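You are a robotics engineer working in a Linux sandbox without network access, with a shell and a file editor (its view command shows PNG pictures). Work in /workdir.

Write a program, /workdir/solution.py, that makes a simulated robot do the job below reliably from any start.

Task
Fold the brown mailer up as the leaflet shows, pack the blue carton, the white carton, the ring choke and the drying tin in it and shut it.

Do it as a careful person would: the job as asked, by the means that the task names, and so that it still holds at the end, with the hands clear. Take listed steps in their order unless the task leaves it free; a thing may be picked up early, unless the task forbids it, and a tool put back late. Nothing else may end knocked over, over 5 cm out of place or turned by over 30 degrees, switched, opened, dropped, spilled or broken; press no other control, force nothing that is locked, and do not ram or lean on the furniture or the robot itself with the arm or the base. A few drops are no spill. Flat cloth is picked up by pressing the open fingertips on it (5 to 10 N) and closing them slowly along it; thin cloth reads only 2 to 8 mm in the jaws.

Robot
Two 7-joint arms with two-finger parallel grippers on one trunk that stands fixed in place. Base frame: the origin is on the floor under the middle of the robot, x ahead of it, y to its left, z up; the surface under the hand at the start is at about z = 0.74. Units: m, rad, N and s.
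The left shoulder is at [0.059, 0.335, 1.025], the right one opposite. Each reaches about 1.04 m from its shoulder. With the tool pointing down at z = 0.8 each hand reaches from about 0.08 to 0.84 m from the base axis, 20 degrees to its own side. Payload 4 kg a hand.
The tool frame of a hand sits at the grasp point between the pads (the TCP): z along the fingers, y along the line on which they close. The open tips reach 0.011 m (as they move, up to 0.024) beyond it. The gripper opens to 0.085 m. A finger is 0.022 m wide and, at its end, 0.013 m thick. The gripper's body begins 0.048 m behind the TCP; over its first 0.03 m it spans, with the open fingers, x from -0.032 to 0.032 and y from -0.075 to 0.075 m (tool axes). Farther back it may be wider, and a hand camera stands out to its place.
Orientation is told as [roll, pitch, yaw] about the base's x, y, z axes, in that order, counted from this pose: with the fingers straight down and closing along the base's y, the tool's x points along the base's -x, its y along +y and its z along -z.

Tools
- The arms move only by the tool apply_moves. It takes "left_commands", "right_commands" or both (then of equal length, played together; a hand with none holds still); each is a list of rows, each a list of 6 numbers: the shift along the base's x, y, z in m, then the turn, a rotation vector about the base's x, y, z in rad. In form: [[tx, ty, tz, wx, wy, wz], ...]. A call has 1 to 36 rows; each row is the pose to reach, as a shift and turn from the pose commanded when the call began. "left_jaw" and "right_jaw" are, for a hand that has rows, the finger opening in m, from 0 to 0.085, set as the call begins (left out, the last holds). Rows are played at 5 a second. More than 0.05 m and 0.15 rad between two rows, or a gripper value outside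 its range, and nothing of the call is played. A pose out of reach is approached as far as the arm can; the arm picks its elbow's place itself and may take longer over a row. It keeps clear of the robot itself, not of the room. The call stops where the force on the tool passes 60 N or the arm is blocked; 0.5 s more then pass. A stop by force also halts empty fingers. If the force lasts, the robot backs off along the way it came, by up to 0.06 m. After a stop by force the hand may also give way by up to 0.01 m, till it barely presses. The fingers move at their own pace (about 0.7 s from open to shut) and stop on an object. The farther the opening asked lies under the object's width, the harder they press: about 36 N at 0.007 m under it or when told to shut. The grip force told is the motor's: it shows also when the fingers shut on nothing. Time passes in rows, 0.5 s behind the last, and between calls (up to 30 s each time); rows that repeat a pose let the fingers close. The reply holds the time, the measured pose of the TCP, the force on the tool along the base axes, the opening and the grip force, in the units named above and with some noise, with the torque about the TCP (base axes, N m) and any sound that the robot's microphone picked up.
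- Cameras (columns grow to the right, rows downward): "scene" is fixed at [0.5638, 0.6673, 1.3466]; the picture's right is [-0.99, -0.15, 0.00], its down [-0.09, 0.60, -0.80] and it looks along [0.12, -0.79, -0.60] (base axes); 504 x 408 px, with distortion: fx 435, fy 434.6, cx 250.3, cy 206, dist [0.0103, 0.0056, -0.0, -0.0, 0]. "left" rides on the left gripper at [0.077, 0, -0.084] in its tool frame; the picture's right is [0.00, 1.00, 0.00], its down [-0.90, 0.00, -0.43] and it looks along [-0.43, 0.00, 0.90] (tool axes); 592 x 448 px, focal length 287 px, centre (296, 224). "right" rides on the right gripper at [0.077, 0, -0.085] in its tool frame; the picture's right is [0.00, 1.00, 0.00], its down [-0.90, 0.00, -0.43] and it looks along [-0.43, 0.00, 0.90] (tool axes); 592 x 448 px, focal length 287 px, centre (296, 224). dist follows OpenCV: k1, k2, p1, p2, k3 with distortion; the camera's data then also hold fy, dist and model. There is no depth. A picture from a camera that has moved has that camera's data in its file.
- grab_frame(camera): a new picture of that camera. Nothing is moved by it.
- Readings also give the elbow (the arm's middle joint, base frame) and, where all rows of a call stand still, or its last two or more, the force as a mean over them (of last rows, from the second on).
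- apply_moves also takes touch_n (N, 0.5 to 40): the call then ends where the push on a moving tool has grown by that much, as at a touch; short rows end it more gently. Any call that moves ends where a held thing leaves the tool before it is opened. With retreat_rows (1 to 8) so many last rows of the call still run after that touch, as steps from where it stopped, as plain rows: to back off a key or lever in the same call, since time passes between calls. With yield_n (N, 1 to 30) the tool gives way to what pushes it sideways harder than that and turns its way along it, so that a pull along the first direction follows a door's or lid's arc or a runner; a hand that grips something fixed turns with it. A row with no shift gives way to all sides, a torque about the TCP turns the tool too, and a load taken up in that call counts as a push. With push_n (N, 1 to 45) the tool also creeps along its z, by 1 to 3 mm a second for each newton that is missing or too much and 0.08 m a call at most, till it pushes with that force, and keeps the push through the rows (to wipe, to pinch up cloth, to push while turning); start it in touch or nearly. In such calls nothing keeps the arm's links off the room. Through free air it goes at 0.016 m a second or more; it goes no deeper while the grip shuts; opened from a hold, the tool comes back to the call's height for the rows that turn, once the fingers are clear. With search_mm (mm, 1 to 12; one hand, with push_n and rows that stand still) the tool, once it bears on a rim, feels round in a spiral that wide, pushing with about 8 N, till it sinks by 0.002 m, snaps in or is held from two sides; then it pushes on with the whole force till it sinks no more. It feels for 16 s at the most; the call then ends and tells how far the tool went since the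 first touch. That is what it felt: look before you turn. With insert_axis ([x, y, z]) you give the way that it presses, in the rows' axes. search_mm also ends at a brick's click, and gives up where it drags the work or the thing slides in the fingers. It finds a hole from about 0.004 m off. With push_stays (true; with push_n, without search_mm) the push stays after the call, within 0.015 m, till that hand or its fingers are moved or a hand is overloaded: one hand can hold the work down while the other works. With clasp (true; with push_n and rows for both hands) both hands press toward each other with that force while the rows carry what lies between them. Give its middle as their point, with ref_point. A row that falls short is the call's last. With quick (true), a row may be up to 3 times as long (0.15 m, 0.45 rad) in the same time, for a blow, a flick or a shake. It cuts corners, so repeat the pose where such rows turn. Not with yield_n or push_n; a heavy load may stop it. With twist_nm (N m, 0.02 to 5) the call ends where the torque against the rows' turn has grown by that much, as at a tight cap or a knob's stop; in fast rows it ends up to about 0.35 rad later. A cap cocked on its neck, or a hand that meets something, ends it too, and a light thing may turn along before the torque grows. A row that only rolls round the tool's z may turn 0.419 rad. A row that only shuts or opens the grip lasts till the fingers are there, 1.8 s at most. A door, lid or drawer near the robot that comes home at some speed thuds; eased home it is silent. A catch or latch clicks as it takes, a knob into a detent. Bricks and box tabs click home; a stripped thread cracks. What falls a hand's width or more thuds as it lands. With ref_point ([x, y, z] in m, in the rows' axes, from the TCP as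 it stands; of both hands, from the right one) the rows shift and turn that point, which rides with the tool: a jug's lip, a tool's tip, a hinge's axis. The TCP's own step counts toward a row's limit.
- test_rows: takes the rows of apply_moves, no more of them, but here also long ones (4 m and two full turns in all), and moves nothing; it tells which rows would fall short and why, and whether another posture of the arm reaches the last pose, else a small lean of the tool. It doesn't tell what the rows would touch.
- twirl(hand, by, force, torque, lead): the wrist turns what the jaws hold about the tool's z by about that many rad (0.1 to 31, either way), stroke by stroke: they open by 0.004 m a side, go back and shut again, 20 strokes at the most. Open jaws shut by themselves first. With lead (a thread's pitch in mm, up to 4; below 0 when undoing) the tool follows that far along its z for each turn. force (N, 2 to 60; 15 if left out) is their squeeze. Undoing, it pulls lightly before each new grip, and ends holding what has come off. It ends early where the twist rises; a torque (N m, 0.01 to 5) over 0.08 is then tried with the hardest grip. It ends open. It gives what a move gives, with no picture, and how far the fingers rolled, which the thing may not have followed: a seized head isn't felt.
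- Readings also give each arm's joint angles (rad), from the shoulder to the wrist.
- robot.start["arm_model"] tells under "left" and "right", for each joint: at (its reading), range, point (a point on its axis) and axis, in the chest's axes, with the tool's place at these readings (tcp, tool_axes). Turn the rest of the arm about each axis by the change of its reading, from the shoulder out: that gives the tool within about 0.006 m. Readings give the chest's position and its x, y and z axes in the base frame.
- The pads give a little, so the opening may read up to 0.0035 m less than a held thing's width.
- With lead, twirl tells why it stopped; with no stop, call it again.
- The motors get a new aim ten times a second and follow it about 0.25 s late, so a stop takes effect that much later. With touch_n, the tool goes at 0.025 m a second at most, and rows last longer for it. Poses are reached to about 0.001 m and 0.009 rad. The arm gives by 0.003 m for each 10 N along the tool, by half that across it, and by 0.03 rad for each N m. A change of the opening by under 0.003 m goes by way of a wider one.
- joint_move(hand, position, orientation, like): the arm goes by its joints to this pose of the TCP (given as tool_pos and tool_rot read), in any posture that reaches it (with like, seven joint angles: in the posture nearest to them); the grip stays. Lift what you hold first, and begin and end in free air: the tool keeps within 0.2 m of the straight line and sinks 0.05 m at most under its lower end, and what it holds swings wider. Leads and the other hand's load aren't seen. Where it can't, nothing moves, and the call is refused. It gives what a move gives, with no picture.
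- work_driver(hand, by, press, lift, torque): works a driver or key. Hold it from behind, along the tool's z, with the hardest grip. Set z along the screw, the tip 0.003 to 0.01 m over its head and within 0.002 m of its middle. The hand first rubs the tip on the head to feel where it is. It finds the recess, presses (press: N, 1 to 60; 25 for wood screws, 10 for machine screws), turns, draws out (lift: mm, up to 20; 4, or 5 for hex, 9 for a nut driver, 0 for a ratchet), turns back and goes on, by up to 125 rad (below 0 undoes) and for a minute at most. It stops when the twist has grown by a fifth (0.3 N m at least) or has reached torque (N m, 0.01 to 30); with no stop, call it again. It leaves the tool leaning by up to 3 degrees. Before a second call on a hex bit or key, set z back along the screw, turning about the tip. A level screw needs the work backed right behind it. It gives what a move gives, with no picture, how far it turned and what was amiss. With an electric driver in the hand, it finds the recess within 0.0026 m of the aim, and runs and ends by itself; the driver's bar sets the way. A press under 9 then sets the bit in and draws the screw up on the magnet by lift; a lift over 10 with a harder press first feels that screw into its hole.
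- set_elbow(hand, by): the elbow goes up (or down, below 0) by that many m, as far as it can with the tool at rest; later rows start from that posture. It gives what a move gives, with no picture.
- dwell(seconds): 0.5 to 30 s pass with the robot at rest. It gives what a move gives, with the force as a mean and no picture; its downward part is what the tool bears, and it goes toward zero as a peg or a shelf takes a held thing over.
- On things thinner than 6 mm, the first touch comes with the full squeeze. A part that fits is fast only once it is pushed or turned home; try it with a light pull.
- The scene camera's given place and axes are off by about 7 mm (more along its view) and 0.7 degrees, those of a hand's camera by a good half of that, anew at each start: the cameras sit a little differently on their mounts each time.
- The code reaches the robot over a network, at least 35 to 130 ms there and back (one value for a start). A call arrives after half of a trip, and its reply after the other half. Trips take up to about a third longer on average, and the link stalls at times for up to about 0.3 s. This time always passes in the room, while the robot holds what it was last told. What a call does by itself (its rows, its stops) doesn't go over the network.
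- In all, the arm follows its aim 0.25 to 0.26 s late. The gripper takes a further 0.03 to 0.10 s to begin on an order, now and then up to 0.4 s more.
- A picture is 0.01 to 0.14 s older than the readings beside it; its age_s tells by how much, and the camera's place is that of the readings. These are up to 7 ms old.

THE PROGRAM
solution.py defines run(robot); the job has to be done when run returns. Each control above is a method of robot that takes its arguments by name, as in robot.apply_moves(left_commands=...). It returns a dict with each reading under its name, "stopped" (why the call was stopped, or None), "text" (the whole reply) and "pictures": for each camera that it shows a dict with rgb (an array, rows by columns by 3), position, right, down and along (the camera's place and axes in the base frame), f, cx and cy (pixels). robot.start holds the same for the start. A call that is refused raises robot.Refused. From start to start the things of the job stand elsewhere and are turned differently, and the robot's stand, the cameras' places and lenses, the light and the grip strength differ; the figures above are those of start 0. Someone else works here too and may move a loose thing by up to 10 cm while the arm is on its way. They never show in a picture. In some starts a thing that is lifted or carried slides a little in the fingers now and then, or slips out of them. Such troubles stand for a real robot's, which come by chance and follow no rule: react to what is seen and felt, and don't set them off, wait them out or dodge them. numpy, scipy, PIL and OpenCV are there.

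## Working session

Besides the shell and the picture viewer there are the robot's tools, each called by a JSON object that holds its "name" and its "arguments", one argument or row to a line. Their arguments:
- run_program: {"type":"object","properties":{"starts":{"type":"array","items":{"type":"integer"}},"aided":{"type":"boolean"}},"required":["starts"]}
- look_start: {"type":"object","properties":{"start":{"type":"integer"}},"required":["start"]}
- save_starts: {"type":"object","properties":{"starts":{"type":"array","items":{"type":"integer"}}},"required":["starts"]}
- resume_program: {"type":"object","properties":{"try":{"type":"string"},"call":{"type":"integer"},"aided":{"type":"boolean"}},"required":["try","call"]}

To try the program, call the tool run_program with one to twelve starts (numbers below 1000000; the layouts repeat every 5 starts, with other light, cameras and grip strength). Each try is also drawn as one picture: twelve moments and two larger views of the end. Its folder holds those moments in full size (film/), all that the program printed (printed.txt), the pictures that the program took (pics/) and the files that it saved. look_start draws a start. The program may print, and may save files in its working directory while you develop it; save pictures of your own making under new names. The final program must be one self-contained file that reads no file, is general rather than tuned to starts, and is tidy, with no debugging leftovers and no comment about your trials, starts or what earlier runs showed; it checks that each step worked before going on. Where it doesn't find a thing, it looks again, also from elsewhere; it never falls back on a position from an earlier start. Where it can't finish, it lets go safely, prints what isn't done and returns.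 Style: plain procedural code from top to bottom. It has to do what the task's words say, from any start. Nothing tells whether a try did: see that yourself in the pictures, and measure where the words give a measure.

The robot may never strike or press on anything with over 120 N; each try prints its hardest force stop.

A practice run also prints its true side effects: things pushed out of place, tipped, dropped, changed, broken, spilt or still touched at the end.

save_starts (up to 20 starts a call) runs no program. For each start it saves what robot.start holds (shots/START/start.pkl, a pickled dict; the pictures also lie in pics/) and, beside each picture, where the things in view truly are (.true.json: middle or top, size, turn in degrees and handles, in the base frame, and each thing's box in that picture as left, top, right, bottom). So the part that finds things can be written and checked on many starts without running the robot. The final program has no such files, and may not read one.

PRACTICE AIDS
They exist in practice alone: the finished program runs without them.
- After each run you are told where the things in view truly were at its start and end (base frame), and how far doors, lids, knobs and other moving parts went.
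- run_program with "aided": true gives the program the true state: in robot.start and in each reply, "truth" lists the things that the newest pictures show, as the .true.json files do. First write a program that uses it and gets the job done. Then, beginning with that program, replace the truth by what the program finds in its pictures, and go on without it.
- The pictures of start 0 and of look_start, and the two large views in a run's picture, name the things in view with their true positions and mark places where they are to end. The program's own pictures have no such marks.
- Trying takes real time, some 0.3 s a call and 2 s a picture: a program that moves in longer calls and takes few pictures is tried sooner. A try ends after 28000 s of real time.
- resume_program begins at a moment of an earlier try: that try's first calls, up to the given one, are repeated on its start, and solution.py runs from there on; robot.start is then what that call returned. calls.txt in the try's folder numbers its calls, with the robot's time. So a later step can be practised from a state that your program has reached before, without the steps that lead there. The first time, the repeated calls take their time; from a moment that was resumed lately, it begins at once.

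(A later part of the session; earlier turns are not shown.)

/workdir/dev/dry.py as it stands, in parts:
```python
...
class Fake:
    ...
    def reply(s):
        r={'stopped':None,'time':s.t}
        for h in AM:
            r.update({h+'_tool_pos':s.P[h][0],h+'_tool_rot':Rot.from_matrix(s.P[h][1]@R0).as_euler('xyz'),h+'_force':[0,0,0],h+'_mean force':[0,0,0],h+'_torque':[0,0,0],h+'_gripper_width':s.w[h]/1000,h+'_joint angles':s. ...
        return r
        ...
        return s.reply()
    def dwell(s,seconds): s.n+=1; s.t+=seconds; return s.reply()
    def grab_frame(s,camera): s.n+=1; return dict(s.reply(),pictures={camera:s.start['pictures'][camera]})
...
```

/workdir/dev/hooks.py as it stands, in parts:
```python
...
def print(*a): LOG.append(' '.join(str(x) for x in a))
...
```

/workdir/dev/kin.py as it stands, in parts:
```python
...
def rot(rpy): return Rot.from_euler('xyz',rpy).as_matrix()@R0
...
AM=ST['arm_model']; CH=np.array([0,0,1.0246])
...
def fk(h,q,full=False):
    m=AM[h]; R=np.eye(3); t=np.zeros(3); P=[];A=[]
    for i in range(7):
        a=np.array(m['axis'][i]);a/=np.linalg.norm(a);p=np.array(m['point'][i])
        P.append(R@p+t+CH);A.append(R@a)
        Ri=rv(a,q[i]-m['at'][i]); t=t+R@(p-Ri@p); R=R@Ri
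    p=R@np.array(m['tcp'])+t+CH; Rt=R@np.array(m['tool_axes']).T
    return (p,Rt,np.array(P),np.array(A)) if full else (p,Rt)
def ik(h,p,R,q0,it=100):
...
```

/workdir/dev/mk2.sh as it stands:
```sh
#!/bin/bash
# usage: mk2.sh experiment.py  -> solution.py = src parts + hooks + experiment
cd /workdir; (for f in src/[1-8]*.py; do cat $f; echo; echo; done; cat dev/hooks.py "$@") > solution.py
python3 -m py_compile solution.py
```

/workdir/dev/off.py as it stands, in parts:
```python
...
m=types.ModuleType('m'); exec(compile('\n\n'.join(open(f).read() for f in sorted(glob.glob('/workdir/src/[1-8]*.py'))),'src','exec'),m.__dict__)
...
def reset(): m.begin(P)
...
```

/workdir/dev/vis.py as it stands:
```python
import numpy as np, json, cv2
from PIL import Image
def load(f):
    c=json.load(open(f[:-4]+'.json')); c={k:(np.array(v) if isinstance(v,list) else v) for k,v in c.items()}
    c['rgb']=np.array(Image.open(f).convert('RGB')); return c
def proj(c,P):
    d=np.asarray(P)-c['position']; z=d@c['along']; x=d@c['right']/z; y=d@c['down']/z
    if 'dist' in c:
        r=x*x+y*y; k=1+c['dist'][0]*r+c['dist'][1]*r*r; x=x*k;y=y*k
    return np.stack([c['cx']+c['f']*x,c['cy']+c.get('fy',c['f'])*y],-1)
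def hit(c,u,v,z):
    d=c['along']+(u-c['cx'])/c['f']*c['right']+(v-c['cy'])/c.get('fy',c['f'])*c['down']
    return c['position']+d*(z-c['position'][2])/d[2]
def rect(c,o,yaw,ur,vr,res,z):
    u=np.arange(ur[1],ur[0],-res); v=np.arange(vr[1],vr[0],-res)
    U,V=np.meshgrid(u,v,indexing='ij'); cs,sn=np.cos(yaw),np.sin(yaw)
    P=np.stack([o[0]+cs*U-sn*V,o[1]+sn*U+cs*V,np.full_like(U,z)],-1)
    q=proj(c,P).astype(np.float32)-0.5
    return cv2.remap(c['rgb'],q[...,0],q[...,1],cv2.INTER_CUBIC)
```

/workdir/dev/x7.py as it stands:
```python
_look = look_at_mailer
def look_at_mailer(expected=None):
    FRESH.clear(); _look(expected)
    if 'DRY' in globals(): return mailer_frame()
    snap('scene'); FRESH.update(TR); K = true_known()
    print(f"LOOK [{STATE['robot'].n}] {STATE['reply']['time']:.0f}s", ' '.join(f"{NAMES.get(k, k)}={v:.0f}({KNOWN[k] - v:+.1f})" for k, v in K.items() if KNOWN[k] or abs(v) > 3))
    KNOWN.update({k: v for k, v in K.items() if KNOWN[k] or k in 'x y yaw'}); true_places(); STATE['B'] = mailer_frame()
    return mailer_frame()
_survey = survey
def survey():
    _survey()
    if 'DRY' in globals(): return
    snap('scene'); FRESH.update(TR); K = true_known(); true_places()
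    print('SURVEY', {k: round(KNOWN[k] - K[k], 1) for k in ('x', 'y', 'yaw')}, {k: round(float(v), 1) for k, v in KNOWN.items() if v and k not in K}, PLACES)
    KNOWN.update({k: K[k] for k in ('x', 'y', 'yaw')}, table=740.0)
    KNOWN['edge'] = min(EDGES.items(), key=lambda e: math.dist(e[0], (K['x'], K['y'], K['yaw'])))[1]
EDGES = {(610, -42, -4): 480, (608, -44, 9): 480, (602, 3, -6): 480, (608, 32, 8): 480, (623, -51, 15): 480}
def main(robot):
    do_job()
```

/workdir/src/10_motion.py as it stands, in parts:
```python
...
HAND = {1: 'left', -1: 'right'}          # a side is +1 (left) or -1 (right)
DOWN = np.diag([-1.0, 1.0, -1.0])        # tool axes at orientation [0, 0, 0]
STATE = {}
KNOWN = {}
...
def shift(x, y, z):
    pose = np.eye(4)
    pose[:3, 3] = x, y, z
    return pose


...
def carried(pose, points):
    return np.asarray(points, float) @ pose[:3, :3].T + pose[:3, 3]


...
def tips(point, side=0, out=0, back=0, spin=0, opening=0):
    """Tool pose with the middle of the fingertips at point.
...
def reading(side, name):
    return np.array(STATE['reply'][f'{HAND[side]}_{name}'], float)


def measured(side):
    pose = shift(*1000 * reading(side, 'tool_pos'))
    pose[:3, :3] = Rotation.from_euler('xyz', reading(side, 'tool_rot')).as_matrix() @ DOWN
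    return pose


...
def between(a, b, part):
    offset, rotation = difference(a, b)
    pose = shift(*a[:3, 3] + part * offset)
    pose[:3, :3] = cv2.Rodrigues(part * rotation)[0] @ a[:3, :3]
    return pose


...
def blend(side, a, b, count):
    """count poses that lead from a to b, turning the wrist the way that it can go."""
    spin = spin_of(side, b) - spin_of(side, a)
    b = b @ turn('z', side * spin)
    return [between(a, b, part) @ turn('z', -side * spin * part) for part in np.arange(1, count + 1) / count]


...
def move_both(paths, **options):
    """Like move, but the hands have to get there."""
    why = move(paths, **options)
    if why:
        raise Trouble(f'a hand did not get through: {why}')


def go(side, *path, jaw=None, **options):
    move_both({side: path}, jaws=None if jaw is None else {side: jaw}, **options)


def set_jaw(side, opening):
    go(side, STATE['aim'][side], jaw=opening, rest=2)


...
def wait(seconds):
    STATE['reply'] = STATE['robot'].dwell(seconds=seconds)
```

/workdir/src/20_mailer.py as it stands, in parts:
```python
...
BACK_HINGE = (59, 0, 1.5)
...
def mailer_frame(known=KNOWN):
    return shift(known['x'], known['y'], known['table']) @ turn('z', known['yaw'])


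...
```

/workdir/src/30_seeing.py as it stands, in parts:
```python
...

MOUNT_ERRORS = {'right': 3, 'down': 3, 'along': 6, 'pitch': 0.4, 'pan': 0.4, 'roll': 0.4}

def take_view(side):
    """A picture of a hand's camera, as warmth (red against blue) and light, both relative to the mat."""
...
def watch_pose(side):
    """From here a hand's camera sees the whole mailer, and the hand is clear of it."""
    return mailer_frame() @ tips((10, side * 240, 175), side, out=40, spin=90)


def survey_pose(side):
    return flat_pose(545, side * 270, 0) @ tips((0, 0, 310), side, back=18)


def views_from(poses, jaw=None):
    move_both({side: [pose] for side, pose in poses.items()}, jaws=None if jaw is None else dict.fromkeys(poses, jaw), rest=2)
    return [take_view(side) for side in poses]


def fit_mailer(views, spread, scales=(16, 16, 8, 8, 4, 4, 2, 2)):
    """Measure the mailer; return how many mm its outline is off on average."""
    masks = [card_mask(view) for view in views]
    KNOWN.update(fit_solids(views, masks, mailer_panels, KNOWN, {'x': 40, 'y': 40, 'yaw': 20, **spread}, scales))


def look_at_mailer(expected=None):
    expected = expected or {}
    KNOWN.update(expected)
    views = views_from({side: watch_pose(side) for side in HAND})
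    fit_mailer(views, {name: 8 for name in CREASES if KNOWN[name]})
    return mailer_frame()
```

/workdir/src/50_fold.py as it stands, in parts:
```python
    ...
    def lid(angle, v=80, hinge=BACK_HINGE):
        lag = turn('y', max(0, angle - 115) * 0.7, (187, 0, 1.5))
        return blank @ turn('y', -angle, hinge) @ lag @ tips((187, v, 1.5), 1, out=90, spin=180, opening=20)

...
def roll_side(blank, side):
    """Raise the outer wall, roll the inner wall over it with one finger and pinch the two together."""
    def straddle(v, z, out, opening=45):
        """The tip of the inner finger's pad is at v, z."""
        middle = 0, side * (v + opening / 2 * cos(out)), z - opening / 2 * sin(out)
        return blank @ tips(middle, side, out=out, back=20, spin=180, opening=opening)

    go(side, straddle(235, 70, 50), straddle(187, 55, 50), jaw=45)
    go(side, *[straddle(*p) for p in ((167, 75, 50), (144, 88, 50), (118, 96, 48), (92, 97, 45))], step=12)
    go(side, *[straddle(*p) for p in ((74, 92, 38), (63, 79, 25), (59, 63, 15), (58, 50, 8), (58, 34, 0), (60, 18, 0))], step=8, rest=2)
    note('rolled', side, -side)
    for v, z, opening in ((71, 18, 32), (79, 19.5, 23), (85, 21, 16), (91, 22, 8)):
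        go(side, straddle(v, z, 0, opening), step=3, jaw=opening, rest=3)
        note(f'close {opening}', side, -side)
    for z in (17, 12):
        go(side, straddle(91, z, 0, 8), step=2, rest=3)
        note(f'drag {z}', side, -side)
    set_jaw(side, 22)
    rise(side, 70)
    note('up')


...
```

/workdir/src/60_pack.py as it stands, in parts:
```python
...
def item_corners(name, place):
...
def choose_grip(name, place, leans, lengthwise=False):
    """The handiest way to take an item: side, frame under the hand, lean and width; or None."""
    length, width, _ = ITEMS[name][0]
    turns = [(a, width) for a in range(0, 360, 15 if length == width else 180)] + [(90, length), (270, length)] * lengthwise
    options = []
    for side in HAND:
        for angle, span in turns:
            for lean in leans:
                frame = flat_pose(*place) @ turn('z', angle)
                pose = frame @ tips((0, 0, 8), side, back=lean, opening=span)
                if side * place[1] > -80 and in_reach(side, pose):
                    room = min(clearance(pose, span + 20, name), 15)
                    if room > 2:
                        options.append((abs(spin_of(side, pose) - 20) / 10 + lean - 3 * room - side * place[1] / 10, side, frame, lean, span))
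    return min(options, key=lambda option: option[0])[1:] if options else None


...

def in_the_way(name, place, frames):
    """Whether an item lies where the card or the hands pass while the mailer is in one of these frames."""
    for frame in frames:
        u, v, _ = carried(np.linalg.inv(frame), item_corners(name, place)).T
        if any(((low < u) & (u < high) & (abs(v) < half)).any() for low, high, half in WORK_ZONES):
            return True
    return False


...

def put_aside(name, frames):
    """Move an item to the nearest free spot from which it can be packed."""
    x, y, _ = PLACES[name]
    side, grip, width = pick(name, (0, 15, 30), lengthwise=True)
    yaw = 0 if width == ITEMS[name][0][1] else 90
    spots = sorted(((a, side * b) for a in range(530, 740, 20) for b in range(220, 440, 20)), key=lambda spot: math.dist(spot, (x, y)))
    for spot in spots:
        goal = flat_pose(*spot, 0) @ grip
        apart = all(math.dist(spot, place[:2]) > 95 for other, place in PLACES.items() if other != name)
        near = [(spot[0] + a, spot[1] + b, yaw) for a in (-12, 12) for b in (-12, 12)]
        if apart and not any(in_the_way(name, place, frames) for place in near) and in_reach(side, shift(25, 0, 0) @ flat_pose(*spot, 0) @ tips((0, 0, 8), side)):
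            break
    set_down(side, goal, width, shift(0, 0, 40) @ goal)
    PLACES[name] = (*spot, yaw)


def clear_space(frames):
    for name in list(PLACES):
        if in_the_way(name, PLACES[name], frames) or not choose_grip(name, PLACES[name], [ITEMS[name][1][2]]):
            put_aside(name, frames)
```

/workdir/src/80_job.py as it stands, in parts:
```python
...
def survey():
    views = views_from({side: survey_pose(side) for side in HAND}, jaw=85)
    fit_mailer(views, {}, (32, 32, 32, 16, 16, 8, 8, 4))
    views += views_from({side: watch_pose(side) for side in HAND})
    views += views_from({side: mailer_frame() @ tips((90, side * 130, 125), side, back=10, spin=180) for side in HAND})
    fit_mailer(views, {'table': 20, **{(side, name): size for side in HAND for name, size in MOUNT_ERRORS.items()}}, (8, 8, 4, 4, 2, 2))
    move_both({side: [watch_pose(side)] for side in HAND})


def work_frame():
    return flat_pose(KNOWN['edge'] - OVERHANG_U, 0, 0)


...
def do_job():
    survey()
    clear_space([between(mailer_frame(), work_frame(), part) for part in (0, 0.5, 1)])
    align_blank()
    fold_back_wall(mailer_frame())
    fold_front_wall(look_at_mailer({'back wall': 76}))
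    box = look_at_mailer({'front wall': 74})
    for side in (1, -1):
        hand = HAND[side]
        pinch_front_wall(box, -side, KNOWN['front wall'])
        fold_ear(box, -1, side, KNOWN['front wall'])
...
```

```bash
cd /workdir; cat > dev/post.py <<'EOF'
from off import *
from kin import fk, ik, AM
reset()
for s in (4,500019,6,101,3):
    st=pickle.load(open(f'shots/{s}/start.pkl','rb')); print(s,st['left_joint angles'],st['right_joint angles'],st['right_elbow'])
m.KNOWN.update(x=552)
def family(side,pose,name):
    h=m.HAND[side]; p=pose[:3,3]/1000; R=pose[:3,:3]; q=np.array(AM['left']['at']); P0=m.shift(*fk(h,q)[0]*1000); P0[:3,:3]=fk(h,q)[1]
    for P in m.blend(side,P0,pose,30): q,e=ik(h,P[:3,3]/1000,P[:3,:3],q)
    print(name,h)
    for d in (-1,1):
        qq=q.copy()
        for k in range(19):
            if k%6==0 and (k or d<0): print('  ',d*k,qq.round(2).tolist(),fk(h,qq,True)[2][3].round(2).tolist())
            qq,e=ik(h,p,R,qq+np.array([0,0,d*0.06,0,0,0,0]))
family(1,m.survey_pose(1),'survey'); family(1,m.watch_pose(1),'watch'); family(-1,m.watch_pose(-1),'watch')
EOF
python3 dev/post.py; python3 -W ignore dev/dry.py 0 | tail -1
```

```text
4 [0.051, 0.346, -0.599, 1.477, 0.195, 1.379, 2.484] [-0.806, 0.108, -0.002, 1.731, 0.0, 1.304, -2.339] [0.0885, -0.3663, 1.4397]
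500019 [-0.222, 0.494, -0.728, 1.545, 0.34, 1.232, 2.581] [-0.754, 0.098, 0.056, 1.7, -0.005, 1.344, -2.33] [0.0875, -0.3584, 1.4444]
6 [0.243, 0.368, -0.414, 1.401, 0.147, 1.403, 2.485] [-0.469, 0.614, -1.002, 1.548, 0.532, 1.274, 2.534] [0.2694, -0.4434, 1.3718]
101 [-0.089, 0.367, -0.805, 1.428, 0.264, 1.457, 2.429] [-0.497, 0.693, -1.038, 1.391, 0.593, 1.388, 2.599] [0.289, -0.4663, 1.3505]
3 [-0.562, 0.892, -1.386, 1.393, 0.873, 1.541, 2.388] [-0.115, 0.541, -0.782, 1.314, 0.375, 1.433, 2.498] [0.2707, -0.3616, 1.3874]
survey left
   0 [-0.49, 0.29, -0.84, 1.58, 0.35, 1.08, 2.72] [0.16, 0.39, 1.43]
   -6 [-0.59, 0.34, -1.02, 1.58, 0.45, 1.11, 2.63] [0.17, 0.41, 1.42]
   -12 [-0.67, 0.4, -1.18, 1.58, 0.55, 1.15, 2.55] [0.18, 0.44, 1.41]
   -18 [-0.72, 0.47, -1.32, 1.58, 0.66, 1.2, 2.46] [0.19, 0.46, 1.4]
   6 [-0.35, 0.25, -0.65, 1.59, 0.26, 1.06, 2.79] [0.15, 0.37, 1.43]
   12 [-0.2, 0.22, -0.45, 1.59, 0.19, 1.05, 2.85] [0.15, 0.35, 1.44]
   18 [-0.05, 0.2, -0.25, 1.6, 0.12, 1.04, 2.91] [0.14, 0.34, 1.44]
watch left
   0 [-0.61, 0.77, -0.64, 1.51, -0.31, 1.07, 1.84] [0.29, 0.5, 1.33]
   -6 [-0.68, 0.82, -0.77, 1.5, -0.19, 1.05, 1.74] [0.29, 0.53, 1.32]
   -12 [-0.73, 0.87, -0.9, 1.5, -0.07, 1.04, 1.64] [0.29, 0.55, 1.3]
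   -18 [-0.77, 0.92, -1.01, 1.5, 0.05, 1.04, 1.55] [0.29, 0.57, 1.28]
   6 [-0.53, 0.73, -0.48, 1.51, -0.42, 1.11, 1.93] [0.3, 0.48, 1.34]
   12 [-0.43, 0.7, -0.32, 1.51, -0.54, 1.15, 2.02] [0.3, 0.45, 1.35]
   18 [-0.33, 0.68, -0.14, 1.52, -0.64, 1.2, 2.1] [0.31, 0.42, 1.35]
watch right
   0 [-0.61, 0.77, -0.64, 1.51, -0.31, 1.07, 1.84] [0.29, -0.5, 1.33]
   -6 [-0.68, 0.82, -0.77, 1.5, -0.19, 1.05, 1.74] [0.29, -0.53, 1.32]
   -12 [-0.73, 0.87, -0.9, 1.5, -0.07, 1.04, 1.64] [0.29, -0.55, 1.3]
   -18 [-0.77, 0.92, -1.01, 1.5, 0.05, 1.04, 1.55] [0.29, -0.57, 1.28]
   6 [-0.53, 0.73, -0.48, 1.51, -0.42, 1.11, 1.93] [0.3, -0.48, 1.34]
   12 [-0.43, 0.7, -0.32, 1.51, -0.54, 1.15, 2.02] [0.3, -0.45, 1.35]
   18 [-0.33, 0.68, -0.14, 1.52, -0.64, 1.2, 2.1] [0.31, -0.42, 1.35]
{('crease_side', 'l', -60): 288, ('crease_side', 'l', -30): 288, ('crease_side', 'l', 0): 288, ('crease_side', 'l', 30): 288, ('crease_side', 'r', -60): 288, ('crease_side', 'r', -30): 288, ('crease_side', 'r', 0): 288, ('crease_side', 'r', 30): 288, ('fold_back_wall', 'l', -90): 269, ('fold_back_wall', 'l', -60): 434, ('fold_back_wall', 'l', -30): 218, ('fold_back_wall', 'l', 150): 284, ('fold_back_wall', 'l', 180): 284, ('fold_ear', 'l', -90): 229, ('fold_ear', 'l', -60): 192, ('fold_ear', 'l', -30): 177, ('fold_ear', 'l', 0): 190, ('fold_ear', 'l', 30): 231, ('fold_ear', 'l', 60): 235, ('fold_ear', 'l', 90): 232, ('fold_ear', 'r', -90): 229, ('fold_ear', 'r', -60): 192, ('fold_ear', 'r', -30): 177, ('fold_ear', 'r', 0): 190, ('fold_ear', 'r', 30): 231, ('fold_ear', 'r', 60): 235, ('fold_ear', 'r', 90): 232, ('roll_side', 'l', -60): 294, ('roll_side', 'l', -30): 313, ('roll_side', 'l', 0): 292, ('roll_side', 'r', -60): 294, ('roll_side', 'r', -30): 313, ('roll_side', 'r', 0): 292}
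```

```bash
cd /workdir; grep -h "tipped" runs/01[5-9]*/printed.txt | cut -c1-220; sed -n '/^def fold_back_wall/,/^def fold_front/p' src/50_fold.py
```

```text
[15] 32s tipped | l [-111, -1, -3] F[0.1, 0.5, 1.8] w50.7 | FW=-3 M[548, 1, 768] y0 t21
[7] 31s tipped | l [-110, -1, -2] F[-0.4, 0.1, 1.8] w50.6 | FW=-4 M[548, 0, 766] y0 t19
[5] 30s tipped | r [-110, 1, -2] F[-0.5, -1.1, 1.9] w50.1 | FW=-3 M[547, 1, 766] y0 t19
[5] 30s tipped | r [-110, 1, -2] F[-0.8, -0.7, 1.2] w49.8 | FW=-4 M[548, 1, 766] y0 t19
[5] 30s tipped | r [-111, 1, -3] F[0.7, 0.7, 2.1] w50.2 | FW=-4 M[548, 0, 766] y0 t19
def fold_back_wall(blank):
    """Tip the blank over the table's edge, take the lid between the left fingers and swing it over."""
    def hold(u, z):
        return blank @ tips((u, 0, z + 9), -1, back=55, opening=50)

    def lid(angle, v=80, hinge=BACK_HINGE):
        lag = turn('y', max(0, angle - 115) * 0.7, (187, 0, 1.5))
        return blank @ turn('y', -angle, hinge) @ lag @ tips((187, v, 1.5), 1, out=90, spin=180, opening=20)

    edge = KNOWN['edge'] - KNOWN['x'], 0, 0
    go(-1, hold(-60, 60), hold(-108, 20), jaw=50)
    go(1, blank @ tips((100, 230, 200), 1, out=30, spin=90), lid(35, 190, edge), lid(20, 190, edge), jaw=50)
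    go(-1, *[blank @ turn('y', -a, edge) @ np.linalg.inv(blank) @ hold(-108, 3) for a in (0, 8, 16, 25)], step=6, rest=1)
    note('tipped', -1)
    go(1, lid(20, 80, edge), step=20)
    set_jaw(1, 20)
    go(-1, hold(-108, 20), hold(-60, 50), hold(-10, 40), step=15)
    go(-1, hold(-10, 20), hold(-10, -3), step=6, rest=3)
    note('held', 1, -1)
    go(1, *[lid(x) for x in np.linspace(50, 143, 12)], step=14, rest=3)
    note('lid', 1, -1)
    wait(15)
    go(1, *[lid(a) for a in (130, 115, 100, 85, 80)], step=15)
    go(1, lid(80, 190), jaw=50)
    go(-1, hold(-10, 20), hold(-40, 50), blank @ tips((-60, -150, 110), -1, out=20, spin=45))


def fold_front_wall(blank):
```

```bash
cd /workdir; python3 - <<'EOF'
f=open('src/50_fold.py').read()
f=f.replace("def lid(angle, v=80, hinge=BACK_HINGE):","def lid(angle, v=80, hinge=BACK_HINGE, out=90):").replace("tips((187, v, 1.5), 1, out=90, spin=180","tips((187, v, 1.5), 1, out=out, spin=180")
f=f.replace("lid(35, 190, edge), lid(20, 190, edge), jaw=50)","lid(35, 175, edge, 80), lid(20, 175, edge, 80), jaw=50)").replace("go(1, lid(20, 80, edge), step=20)","go(1, lid(20, 120, edge, 80), lid(20, 80, edge), step=20)")
f=f.replace("straddle(235, 70, 50)","straddle(225, 82, 50)")
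open('src/50_fold.py','w').write(f)
f=open('src/60_pack.py').read()
a=f.index('def in_the_way'); b=f.index('def put_aside')
f=f[:a]+'''def in_the_way(name, place):
    """Whether an item lies where the card or the hands are going to pass."""
    zones = [(between(mailer_frame(), work_frame(), part), zone) for part in (0, 0.5, 1) for zone in CARD_ZONES]
    for frame, (low, high, half) in zones + [(work_frame(), zone) for zone in HAND_ZONES]:
        u, v, _ = carried(np.linalg.inv(frame), item_corners(name, place)).T
        if ((low < u) & (u < high) & (abs(v) < half)).any():
            return True
    return False


# From u, to u, and half the width.
CARD_ZONES = (-127, 125, 160), (-70, 70, 232), (125, 295, 146)
HAND_ZONES = (-130, 60, 290), (60, 120, 240), (120, 240, 190)


'''+f[b:]
f=f.replace("def put_aside(name, frames)","def put_aside(name)").replace("in_the_way(name, place, frames)","in_the_way(name, place)").replace("def clear_space(frames)","def clear_space()").replace("PLACES[name], frames)","PLACES[name])").replace("put_aside(name, frames)","put_aside(name)")
open('src/60_pack.py','w').write(f)
f=open('src/80_job.py').read()
f=f.replace("clear_space([between(mailer_frame(), work_frame(), part) for part in (0, 0.5, 1)])","clear_space()")
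f=f.replace("""    views = views_from({side: survey_pose(side) for side in HAND}, jaw=85)
""","""    for side in HAND:
        take_posture(side, survey_pose(side), SURVEY_POSTURE)
    views = views_from({side: survey_pose(side) for side in HAND}, jaw=85)
""")
open('src/80_job.py','w').write(f)
f=open('src/10_motion.py').read()
f=f.replace('''def set_jaw(''','''def take_posture(side, pose, joints):
    """Bring the hand to a pose in free air, with the arm's joints near these."""
    orientation = Rotation.from_matrix(pose[:3, :3] @ DOWN).as_euler('xyz')
    STATE['reply'] = STATE['robot'].joint_move(hand=HAND[side], position=(pose[:3, 3] / 1000).tolist(),
                                               orientation=orientation.tolist(), like=joints)
    STATE['aim'][side] = measured(side)


def set_jaw(''')
open('src/10_motion.py','w').write(f)
f=open('src/30_seeing.py').read()
f=f.replace("MOUNT_ERRORS = ","SURVEY_POSTURE = [-0.49, 0.29, -0.84, 1.58, 0.35, 1.08, 2.72]\nWATCH_POSTURE = [-0.53, 0.73, -0.48, 1.51, -0.42, 1.11, 1.93]\nMOUNT_ERRORS = ")
open('src/30_seeing.py','w').write(f)
d=open('dev/dry.py').read()
d=d.replace("    def dwell(","""    def joint_move(s,hand,position,orientation,like):
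        s.n+=1; s.P[hand]=(np.array(position),rot(orientation)); s.q[hand],e=ik(hand,*s.P[hand],like); return s.reply()
    def dwell(""")
open('dev/dry.py','w').write(d)
x=open('dev/x7.py').read()
x=x.replace("""    KNOWN.update({k: v for k, v in K.items() if KNOWN[k] or""","""    print('    Q', *[np.round(reading(s, 'joint angles'), 1).tolist() for s in HAND])
    KNOWN.update({k: v for k, v in K.items() if KNOWN[k] or""")
open('dev/x7.py','w').write(x)
EOF
dev/mk2.sh dev/x7.py; for k in 0 1 2 3 4; do python3 -W ignore dev/dry.py $k | grep "picked\|down\|Error\|calls" | tr '\n' ';' | sed 's/  */ /g' ; echo; done
```

```text
 picked ring choke 15 [540. 217. 770.]; down 0 [530. 340. 770.]; picked blue carton 59 [ 637. -340. 771.]; down 0 [551. -25. 774.]; picked white carton 86 [701. 279. 771.];call 176 {'left reach': 180, 'left limit': 7} ['do_job:874', 'pack_item:665', 'set_down:652', 'move_both:180']; down 0 [551. 25. 774.]; picked ring choke 15 [527. 339. 770.];call 190 {'left limit': 7} ['do_job:874', 'pack_item:665', 'set_down:652', 'move_both:180']; down 0 [531. 0. 773.]; picked drying tin 15 [ 716. -272. 770.]; down 0 [571. 0. 773.];calls 257 time 566;
 picked white carton 14 [765. 187. 767.]; down 0 [705. 240. 767.]; picked ring choke 15 [559. 285. 770.]; down 0 [550. 340. 770.]; picked blue carton 110 [ 583. -358. 771.]; down 0 [551. -25. 774.]; picked white carton 90 [710. 235. 771.]; down 0 [551. 25. 774.]; picked ring choke 15 [547. 339. 770.]; down 0 [531. 0. 773.]; picked drying tin 15 [ 785. -293. 770.]; down 0 [571. 0. 773.];calls 266 time 582;
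 picked blue carton 85 [ 609. -314. 771.]; down 0 [551. -25. 774.]; picked white carton 122 [652. 285. 771.];call 168 {'left reach': 262, 'left limit': 7} ['do_job:874', 'pack_item:665', 'set_down:652', 'move_both:180']; down 0 [551. 25. 774.]; picked ring choke 15 [724. 216. 770.];call 182 {'left limit': 7} ['do_job:874', 'pack_item:665', 'set_down:652', 'move_both:180']; down 0 [531. 0. 773.]; picked drying tin 15 [ 723. -296. 770.]; down 0 [571. 0. 773.];calls 249 time 553;
 picked blue carton -12 [ 524. -219. 768.]; down 0 [ 530. -340. 768.]; picked white carton 32 [827. 243. 765.]; down 0 [720. 280. 765.]; picked blue carton 90 [ 530. -335. 771.]; down 0 [551. -25. 774.]; picked white carton 90 [730. 275. 771.];call 184 {'left reach': 270, 'left limit': 7} ['do_job:874', 'pack_item:665', 'set_down:652', 'move_both:180']; down 0 [551. 25. 774.]; picked ring choke 15 [609. 369. 770.];call 198 {'left limit': 7} ['do_job:874', 'pack_item:665', 'set_down:652', 'move_both:180']; down 0 [531. 0. 773.]; picked drying tin 15 [ 764. -229. 770.]; down 0 [571. 0. 773.];calls 265 time 583;
 picked blue carton 86 [ 657. -323. 771.]; down 0 [551. -25. 774.]; picked white carton 95 [665. 289. 771.];call 169 {'left reach': 270, 'left limit': 7} ['do_job:874', 'pack_item:665', 'set_down:652', 'move_both:180']; down 0 [551. 25. 774.]; picked ring choke 15 [592. 331. 770.];call 183 {'left limit': 7} ['do_job:874', 'pack_item:665', 'set_down:652', 'move_both:180']; down 0 [531. 0. 773.]; picked drying tin 15 [ 746. -320. 770.]; down 0 [571. 0. 773.];calls 250 time 556;
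```

```bash
cd /workdir; python3 - <<'EOF'
f=open('src/30_seeing.py').read()
f=f.replace("""    views = views_from({side: watch_pose(side) for side in HAND})
    fit_mailer(""","""    move_both({side: [watch_pose(side)] for side in HAND}, rest=1)
    for side in HAND:
        if np.abs(reading(side, 'joint angles') - WATCH_POSTURE).max() > 0.35:
            print('    Q', side, np.round(reading(side, 'joint angles'), 1).tolist())
            take_posture(side, watch_pose(side), WATCH_POSTURE)
            wait(0.5)
    views = [take_view(side) for side in HAND]
    fit_mailer(""")
open('src/30_seeing.py','w').write(f)
x=open('dev/x7.py').read()
x=x.replace("""    print('    Q', *[np.round(reading(s, 'joint angles'), 1).tolist() for s in HAND])
""","")
open('dev/x7.py','w').write(x)
EOF
dev/mk2.sh dev/x7.py; for k in 0 3; do python3 -W ignore dev/dry.py $k | grep "reach\|limit\|Error\|calls" | tr '\n' ';' | sed 's/  */ /g' | cut -c1-900; echo; done
```

```text
call 30 {'left limit': 7} ['do_job:852', 'fold_back_wall:443', 'move_both:180'];call 167 {'left limit': 6, 'left reach': 126} ['do_job:877', 'look_at_mailer:974', 'look_at_mailer:398', 'move_both:180'];calls 269 time 566;

call 31 {'right limit': 7} ['do_job:852', 'fold_back_wall:434', 'move_both:180'];call 175 {'left limit': 6, 'left reach': 126} ['do_job:877', 'look_at_mailer:974', 'look_at_mailer:398', 'move_both:180'];calls 277 time 583;
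```

{"name": "run_program", "arguments": {
  "starts": [0,1,2,3,4],
  "aided": true
}}

```text
start 0: the program ran to its end; ended at 392 s after 187 calls; force stops 0; side effects: none; picture: runs/035_start0/film.png
truly, at the start (base frame, m): brown mailer middle [0.61, -0.042, 0.741], turned -94.0 degrees; blue carton middle [0.639, -0.344, 0.751], turned -59.0 degrees; brown mailer inside top [0.614, -0.042, 0.743], turned -94.0 degrees; white carton middle [0.701, 0.284, 0.751], turned -94.0 degrees; ring choke middle [0.54, 0.217, 0.75], turned -106.0 degrees; drying tin middle [0.724, -0.274, 0.75], turned -81.0 degrees; brown mailer left front ear middle [0.532, 0.085, 0.741], turned to -0.0 degrees (shut 90.0, open 0.0); brown mailer left inner wall middle [0.624, 0.149, 0.741], turned to 0.0 degrees (shut 90.0, open 0.0); brown mailer left wall top middle [0.621, 0.118, 0.741], turned to 0.0 degrees (shut 90.0, open 0.0); brown mailer left outer wall middle [0.619, 0.085, 0.741], turned to -0.0 degrees (shut 90.0, open 0.0); brown mailer right front ear middle [0.514, -0.156, 0.741], turned to -0.0 degrees (shut 90.0, open 0.0); brown mailer right inner wall middle [0.596, -0.233, 0.741], turned to 0.0 degrees (shut 90.0, open 0.0); brown mailer right wall top middle [0.598, -0.201, 0.741], turned to 0.0 degrees (shut 90.0, open 0.0); brown mailer right outer wall middle [0.6, -0.169, 0.741], turned to -0.0 degrees (shut 90.0, open 0.0); brown mailer front wall middle [0.522, -0.035, 0.741], turned to 0.0 degrees (shut 90.0, open 0.0); brown mailer left back ear middle [0.705, 0.073, 0.741], turned to 0.0 degrees (shut 90.0, open 0.0)
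truly, at the end (base frame, m): brown mailer middle [0.26, -0.278, 0.092], turned 146.0 degrees; blue carton middle [0.639, -0.344, 0.751], turned -59.0 degrees; brown mailer inside top [0.262, -0.275, 0.094], turned 146.0 degrees; white carton middle [0.701, 0.284, 0.751], turned -94.0 degrees; ring choke middle [0.53, 0.34, 0.75], turned -120.0 degrees; drying tin middle [0.724, -0.274, 0.75], turned -81.0 degrees
truly, parts that move: brown mailer left front ear turns from 90 (shut) to 0 (open) degrees: -0 at the start, -0 to 145.5 on the way, 80.8 at the end; brown mailer left inner wall turns from 90 (shut) to 0 (open) degrees: 0 at the start, 0 to 0.2 on the way, 0.2 at the end; brown mailer left wall top turns from 90 (shut) to 0 (open) degrees: 0 at the start, -0.1 to 1.5 on the way, 1.5 at the end; brown mailer left outer wall turns from 90 (shut) to 0 (open) degrees: -0 at the start, -0 to 14.1 on the way, 0.4 at the end; brown mailer right front ear turns from 90 (shut) to 0 (open) degrees: -0 at the start, -0 to 145.1 on the way, 89.8 at the end; brown mailer right inner wall turns from 90 (shut) to 0 (open) degrees: 0 at the start, 0 to 120.9 on the way, 117.4 at the end; brown mailer right wall top turns from 90 (shut) to 0 (open) degrees: 0 at the start, -0.1 to 99.4 on the way, 62.3 at the end; brown mailer right outer wall turns from 90 (shut) to 0 (open) degrees: -0 at the start, -0 to 90.5 on the way, 90.3 at the end
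                                                                                                                                                                                                                                                                                                                                                                                                                                                                                                                                                                                                                                                                                                                                                                                                                                                                                                                                                                                                                                                                                                                                                                                                                                                                                                                                                                                                                                                                                                                                                                                                                                                                                                                                                                                                                                                                                                                                                                                                                                                                                                                                                                                                                                                                                                                                                                                                                                                                                                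                                                                                                  .

start 1: the program ran to its end; ended at 388 s after 193 calls; force stops 0; side effects: none; picture: runs/035_start1/film.png
truly, at the start (base frame, m): brown mailer middle [0.608, -0.044, 0.741], turned -81.0 degrees; blue carton middle [0.581, -0.362, 0.751], turned -110.0 degrees; brown mailer inside top [0.612, -0.043, 0.743], turned -81.0 degrees; white carton middle [0.77, 0.188, 0.751], turned -76.0 degrees; ring choke middle [0.559, 0.285, 0.75], turned -83.0 degrees; drying tin middle [0.793, -0.295, 0.75], turned -68.0 degrees; brown mailer left inner wall middle [0.576, 0.145, 0.741], turned to 0.0 degrees (shut 90.0, open 0.0); brown mailer left wall top middle [0.582, 0.114, 0.741], turned to 0.0 degrees (shut 90.0, open 0.0); brown mailer right front ear middle [0.542, -0.178, 0.741], turned to -0.0 degrees (shut 90.0, open 0.0); brown mailer left front ear middle [0.502, 0.061, 0.741], turned to -0.0 degrees (shut 90.0, open 0.0); brown mailer left outer wall middle [0.587, 0.082, 0.741], turned to -0.0 degrees (shut 90.0, open 0.0); brown mailer right outer wall middle [0.629, -0.17, 0.741], turned to -0.0 degrees (shut 90.0, open 0.0); brown mailer right wall top middle [0.634, -0.202, 0.741], turned to 0.0 degrees (shut 90.0, open 0.0); brown mailer right inner wall middle [0.639, -0.233, 0.741], turned to 0.0 degrees (shut 90.0, open 0.0); brown mailer front wall middle [0.521, -0.058, 0.741], turned to 0.0 degrees (shut 90.0, open 0.0); brown mailer left back ear middle [0.673, 0.09, 0.741], turned to 0.0 degrees (shut 90.0, open 0.0)
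truly, at the end (base frame, m): brown mailer middle [0.557, 0.16, 0.741], turned -90.0 degrees; blue carton middle [0.581, -0.362, 0.751], turned -110.0 degrees; brown mailer inside top [0.561, 0.16, 0.743], turned -90.0 degrees; white carton middle [0.711, 0.24, 0.751], turned -90.0 degrees; ring choke middle [0.556, 0.405, 0.75], turned -126.0 degrees; drying tin middle [0.793, -0.295, 0.75], turned -68.0 degrees; brown mailer left lid wing middle [0.673, 0.268, 0.843], turned to 1.1 degrees (shut 90.0, open 0.0); brown mailer lid middle [0.672, 0.159, 0.842], turned to 0.1 degrees (shut 90.0, open 0.0); brown mailer left front ear middle [0.515, 0.259, 0.775], turned to 82.9 degrees (shut 90.0, open 0.0); brown mailer tuck flap middle [0.713, 0.159, 0.914], turned to -0.0 degrees (shut 90.0, open 0.0); brown mailer left back ear middle [0.627, 0.28, 0.768], turned to 9.0 degrees (shut 90.0, open 0.0); brown mailer back wall middle [0.63, 0.16, 0.767], turned to 60.6 degrees (shut 90.0, open 0.0); brown mailer front wall middle [0.49, 0.161, 0.769], turned to 73.5 degrees (shut 90.0, open 0.0); brown mailer left outer wall middle [0.558, 0.288, 0.742], turned to 0.4 degrees (shut 90.0, open 0.0); brown mailer left wall top middle [0.558, 0.32, 0.742], turned to 0.9 degrees (shut 90.0, open 0.0); brown mailer left inner wall middle [0.558, 0.352, 0.743], turned to 0.9 degrees (shut 90.0, open 0.0)
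truly, parts that move: brown mailer left inner wall turns from 90 (shut) to 0 (open) degrees: 0 at the start, 0 to 1.3 on the way, 0.9 at the end; brown mailer left wall top turns from 90 (shut) to 0 (open) degrees: 0 at the start, -0.2 to 4.3 on the way, 0.9 at the end; brown mailer right front ear turns from 90 (shut) to 0 (open) degrees: -0 at the start, -0 to 144.5 on the way, 82.3 at the end; brown mailer left front ear turns from 90 (shut) to 0 (open) degrees: -0 at the start, -0 to 145.6 on the way, 82.9 at the end; brown mailer left outer wall turns from 90 (shut) to 0 (open) degrees: -0 at the start, -6.5 to 7.2 on the way, 0.4 at the end; brown mailer right outer wall turns from 90 (shut) to 0 (open) degrees: -0 at the start, -3.1 to 90.4 on the way, 32.7 at the end; brown mailer right wall top turns from 90 (shut) to 0 (open) degrees: 0 at the start, -0.1 to 16 on the way, 5.5 at the end; brown mailer right inner wall turns from 90 (shut) to 0 (open) degrees: 0 at the start, -1.3 to 13.1 on the way, -1.3 at the end
                                                                                                                                                                                                                                                                                                                                                                                                                                                                                                                                                                                                                                                                                                                                                                                                                                                                                                                                                                                                                                                                                                                                                                                                                                                                                                                                                                                                             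                                                                                                                                                                                                                                                                                                                                                                                                                                                                                                                                                                                                                                                                                                                                                                                                                                                                                                                                                                                                                                                                                                                                                                                     .

start 2: the program ran to its end; ended at 373 s after 176 calls; force stops 0; side effects: none; picture: runs/035_start2/film.png
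truly, at the start (base frame, m): brown mailer middle [0.602, 0.003, 0.741], turned -96.0 degrees; blue carton middle [0.609, -0.319, 0.751], turned -85.0 degrees; brown mailer inside top [0.606, 0.002, 0.743], turned -96.0 degrees; white carton middle [0.649, 0.289, 0.751], turned -58.0 degrees; ring choke middle [0.727, 0.217, 0.75], turned -57.0 degrees; drying tin middle [0.731, -0.298, 0.75], turned -84.0 degrees; brown mailer right inner wall middle [0.581, -0.188, 0.741], turned to 0.0 degrees (shut 90.0, open 0.0); brown mailer right wall top middle [0.585, -0.156, 0.741], turned to 0.0 degrees (shut 90.0, open 0.0); brown mailer right front ear middle [0.503, -0.108, 0.741], turned to -0.0 degrees (shut 90.0, open 0.0); brown mailer right outer wall middle [0.588, -0.124, 0.741], turned to -0.0 degrees (shut 90.0, open 0.0); brown mailer left front ear middle [0.529, 0.133, 0.741], turned to -0.0 degrees (shut 90.0, open 0.0); brown mailer left inner wall middle [0.623, 0.193, 0.741], turned to 0.0 degrees (shut 90.0, open 0.0); brown mailer left wall top middle [0.62, 0.162, 0.741], turned to 0.0 degrees (shut 90.0, open 0.0); brown mailer left outer wall middle [0.616, 0.13, 0.741], turned to -0.0 degrees (shut 90.0, open 0.0); brown mailer right back ear middle [0.675, -0.127, 0.741], turned to 0.0 degrees (shut 90.0, open 0.0); brown mailer front wall middle [0.515, 0.012, 0.741], turned to 0.0 degrees (shut 90.0, open 0.0)
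truly, at the end (base frame, m): brown mailer middle [0.287, -0.377, 0.091], turned -162.0 degrees; blue carton middle [0.609, -0.319, 0.751], turned -85.0 degrees; brown mailer inside top [0.286, -0.374, 0.093], turned -162.0 degrees; white carton middle [0.649, 0.289, 0.751], turned -58.0 degrees; ring choke middle [0.727, 0.217, 0.75], turned -57.0 degrees; drying tin middle [0.731, -0.298, 0.75], turned -84.0 degrees
truly, parts that move: brown mailer right inner wall turns from 90 (shut) to 0 (open) degrees: 0 at the start, 0 to 125.8 on the way, 120 at the end; brown mailer right wall top turns from 90 (shut) to 0 (open) degrees: 0 at the start, -0.1 to 73.1 on the way, 59.5 at the end; brown mailer right front ear turns from 90 (shut) to 0 (open) degrees: -0 at the start, -0 to 147.5 on the way, 90 at the end; brown mailer right outer wall turns from 90 (shut) to 0 (open) degrees: -0 at the start, -0 to 90.5 on the way, 90.4 at the end; brown mailer left front ear turns from 90 (shut) to 0 (open) degrees: -0 at the start, -0 to 149.9 on the way, 82 at the end; brown mailer left inner wall turns from 90 (shut) to 0 (open) degrees: 0 at the start, 0 to 0.6 on the way, 0.5 at the end; brown mailer left wall top turns from 90 (shut) to 0 (open) degrees: 0 at the start, 0 to 3.4 on the way, 1 at the end; brown mailer left outer wall turns from 90 (shut) to 0 (open) degrees: -0 at the start, -0.1 to 14.9 on the way, 1.6 at the end
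                                                                                                                                                                                                                                                                                                                                                                                                                                                                                                                                                                                                                                                                                                                                                                                                                                                                                                                                                                                                                                                                                                                                                                                                                                                                                                                                                                                                                                                                                                                                                                                                                                                                                                                                                                                                                                                                                                                                                                                                                                                                                                                                                                                                                                                                                                                                                                                                                                                                                                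                                                                                                  .

start 3: the program ran to its end; ended at 408 s after 196 calls; force stops 0; side effects: sp box right inner is still touched; picture: runs/035_start3/film.png
truly, at the start (base frame, m): brown mailer middle [0.608, 0.032, 0.741], turned -82.0 degrees; blue carton middle [0.524, -0.219, 0.751], turned -78.0 degrees; brown mailer inside top [0.612, 0.033, 0.743], turned -82.0 degrees; white carton middle [0.835, 0.248, 0.751], turned -58.0 degrees; ring choke middle [0.612, 0.37, 0.75], turned -106.0 degrees; drying tin middle [0.772, -0.231, 0.75], turned -69.0 degrees; brown mailer left inner wall middle [0.582, 0.222, 0.741], turned to 0.0 degrees (shut 90.0, open 0.0); brown mailer left wall top middle [0.586, 0.191, 0.741], turned to 0.0 degrees (shut 90.0, open 0.0); brown mailer left outer wall middle [0.59, 0.159, 0.741], turned to -0.0 degrees (shut 90.0, open 0.0); brown mailer left front ear middle [0.505, 0.14, 0.741], turned to -0.0 degrees (shut 90.0, open 0.0); brown mailer left back ear middle [0.677, 0.164, 0.741], turned to 0.0 degrees (shut 90.0, open 0.0); brown mailer right front ear middle [0.538, -0.099, 0.741], turned to -0.0 degrees (shut 90.0, open 0.0); brown mailer right inner wall middle [0.634, -0.158, 0.741], turned to 0.0 degrees (shut 90.0, open 0.0); brown mailer right wall top middle [0.629, -0.126, 0.741], turned to 0.0 degrees (shut 90.0, open 0.0); brown mailer right outer wall middle [0.625, -0.094, 0.741], turned to -0.0 degrees (shut 90.0, open 0.0); brown mailer left lid wing middle [0.767, 0.163, 0.741], turned to 0.0 degrees (shut 90.0, open 0.0)
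truly, at the end (base frame, m): brown mailer middle [0.165, -0.165, 0.158], turned 150.0 degrees; blue carton middle [0.53, -0.34, 0.751], turned -90.0 degrees; brown mailer inside top [0.167, -0.162, 0.158], turned 150.0 degrees; white carton middle [0.731, 0.281, 0.751], turned -90.0 degrees; ring choke middle [0.612, 0.37, 0.75], turned -106.0 degrees; drying tin middle [0.772, -0.231, 0.75], turned -69.0 degrees
truly, parts that move: brown mailer left inner wall turns from 90 (shut) to 0 (open) degrees: 0 at the start, 0 to 1.1 on the way, 1.1 at the end; brown mailer left wall top turns from 90 (shut) to 0 (open) degrees: 0 at the start, 0 to 3 on the way, 1 at the end; brown mailer left outer wall turns from 90 (shut) to 0 (open) degrees: -0 at the start, -0 to 14 on the way, 0 at the end; brown mailer left front ear turns from 90 (shut) to 0 (open) degrees: -0 at the start, -0 to 147.5 on the way, 79.4 at the end; brown mailer left back ear turns from 90 (shut) to 0 (open) degrees: 0 at the start, -3.8 to 139.9 on the way, 73.7 at the end; brown mailer right front ear turns from 90 (shut) to 0 (open) degrees: -0 at the start, -0 to 145.9 on the way, 89.9 at the end; brown mailer right inner wall turns from 90 (shut) to 0 (open) degrees: 0 at the start, 0 to 121.7 on the way, 120.3 at the end; brown mailer right wall top turns from 90 (shut) to 0 (open) degrees: 0 at the start, -0.1 to 73.4 on the way, 59.2 at the end
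                                                                                                                                                                                                                                                                                                                                                                                                                                                                                                                                                                                                                                                                                                                                                                                                                                                                                                                                                                                                                                                                                                                                                                                                                                                                                                                                                                                                                                                                                                                                                                                                                                                                                                                                                                                                                                                                                                                                                                                                                                                                                                                                                                                                                                                                                                                                                                                                                                                                                                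                                                                                                  .

start 4: the program ran to its end; ended at 388 s after 177 calls; force stops 0; side effects: sp box right side is still touched; sp box right inner is still touched; picture: runs/035_start4/film.png
truly, at the start (base frame, m): brown mailer middle [0.623, -0.051, 0.741], turned -75.0 degrees; blue carton middle [0.657, -0.328, 0.751], turned -86.0 degrees; brown mailer inside top [0.627, -0.05, 0.743], turned -75.0 degrees; white carton middle [0.665, 0.294, 0.751], turned -85.0 degrees; ring choke middle [0.595, 0.332, 0.75], turned -82.0 degrees; drying tin middle [0.754, -0.322, 0.75], turned -123.0 degrees; brown mailer left front ear middle [0.507, 0.043, 0.741], turned to -0.0 degrees (shut 90.0, open 0.0); brown mailer left inner wall middle [0.572, 0.134, 0.741], turned to 0.0 degrees (shut 90.0, open 0.0); brown mailer left wall top middle [0.58, 0.103, 0.741], turned to 0.0 degrees (shut 90.0, open 0.0); brown mailer left outer wall middle [0.589, 0.072, 0.741], turned to -0.0 degrees (shut 90.0, open 0.0); brown mailer front wall middle [0.538, -0.074, 0.741], turned to 0.0 degrees (shut 90.0, open 0.0); brown mailer left back ear middle [0.674, 0.089, 0.741], turned to 0.0 degrees (shut 90.0, open 0.0); brown mailer back wall middle [0.708, -0.027, 0.741], turned to -0.0 degrees (shut 90.0, open 0.0)
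truly, at the end (base frame, m): brown mailer middle [0.471, -0.149, 0.867], turned -27.0 degrees; blue carton middle [0.657, -0.328, 0.751], turned -86.0 degrees; brown mailer inside top [0.473, -0.145, 0.869], turned -27.0 degrees; white carton middle [0.665, 0.294, 0.751], turned -85.0 degrees; ring choke middle [0.595, 0.332, 0.75], turned -82.0 degrees; drying tin middle [0.754, -0.322, 0.75], turned -123.0 degrees; brown mailer right wall top middle [0.557, -0.201, 0.915], turned to 59.5 degrees (shut 90.0, open 0.0); brown mailer right inner wall middle [0.554, -0.195, 0.889], turned to 120.0 degrees (shut 90.0, open 0.0); brown mailer right outer wall middle [0.559, -0.198, 0.884], turned to 90.4 degrees (shut 90.0, open 0.0); brown mailer right front ear middle [0.541, -0.225, 0.879], turned to 90.0 degrees (shut 90.0, open 0.0); brown mailer right back ear middle [0.572, -0.166, 0.888], turned to 90.0 degrees (shut 90.0, open 0.0); brown mailer right lid wing middle [0.6, -0.163, 0.977], turned to 0.0 degrees (shut 90.0, open 0.0); brown mailer front wall middle [0.445, -0.205, 0.887], turned to 89.4 degrees (shut 90.0, open 0.0); brown mailer back wall middle [0.5, -0.101, 0.903], turned to 88.2 degrees (shut 90.0, open 0.0); brown mailer lid middle [0.504, -0.114, 0.988], turned to 1.0 degrees (shut 90.0, open 0.0); brown mailer tuck flap middle [0.509, -0.126, 1.07], turned to -0.0 degrees (shut 90.0, open 0.0)
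truly, parts that move: brown mailer left front ear turns from 90 (shut) to 0 (open) degrees: -0 at the start, -0 to 146.8 on the way, 84.6 at the end; brown mailer left inner wall turns from 90 (shut) to 0 (open) degrees: 0 at the start, 0 to 0.6 on the way, 0.6 at the end; brown mailer left wall top turns from 90 (shut) to 0 (open) degrees: 0 at the start, -0.1 to 3.5 on the way, 3.5 at the end; brown mailer left outer wall turns from 90 (shut) to 0 (open) degrees: -0 at the start, -2.6 to 14.5 on the way, 0.3 at the end; brown mailer front wall turns from 90 (shut) to 0 (open) degrees: 0 at the start, -3.8 to 123.5 on the way, 89.4 at the end; brown mailer left back ear turns from 90 (shut) to 0 (open) degrees: 0 at the start, -3.3 to 140.1 on the way, 69.9 at the end; brown mailer back wall turns from 90 (shut) to 0 (open) degrees: -0 at the start, -0.7 to 136.1 on the way, 88.2 at the end; brown mailer left lid wing turns from 90 (shut) to 0 (open) degrees: 0 at the start, 0 to 1.6 on the way, 1.2 at the end
                                                                                                                                                                                                                                                                                                                                                                                                                                                                                                                                                                                                                                                                                                                                                                                                                                                                                                                                                                                                                                                                                                                                                                                                                                                                                                                                                                                                                           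                                                                                                                                                                                                                                                                                                                                                                                                                                                                                                                                                                                                                                                                                                                                                                                                                                                                                                                                                                                                                                                                                                                                                                       .
```

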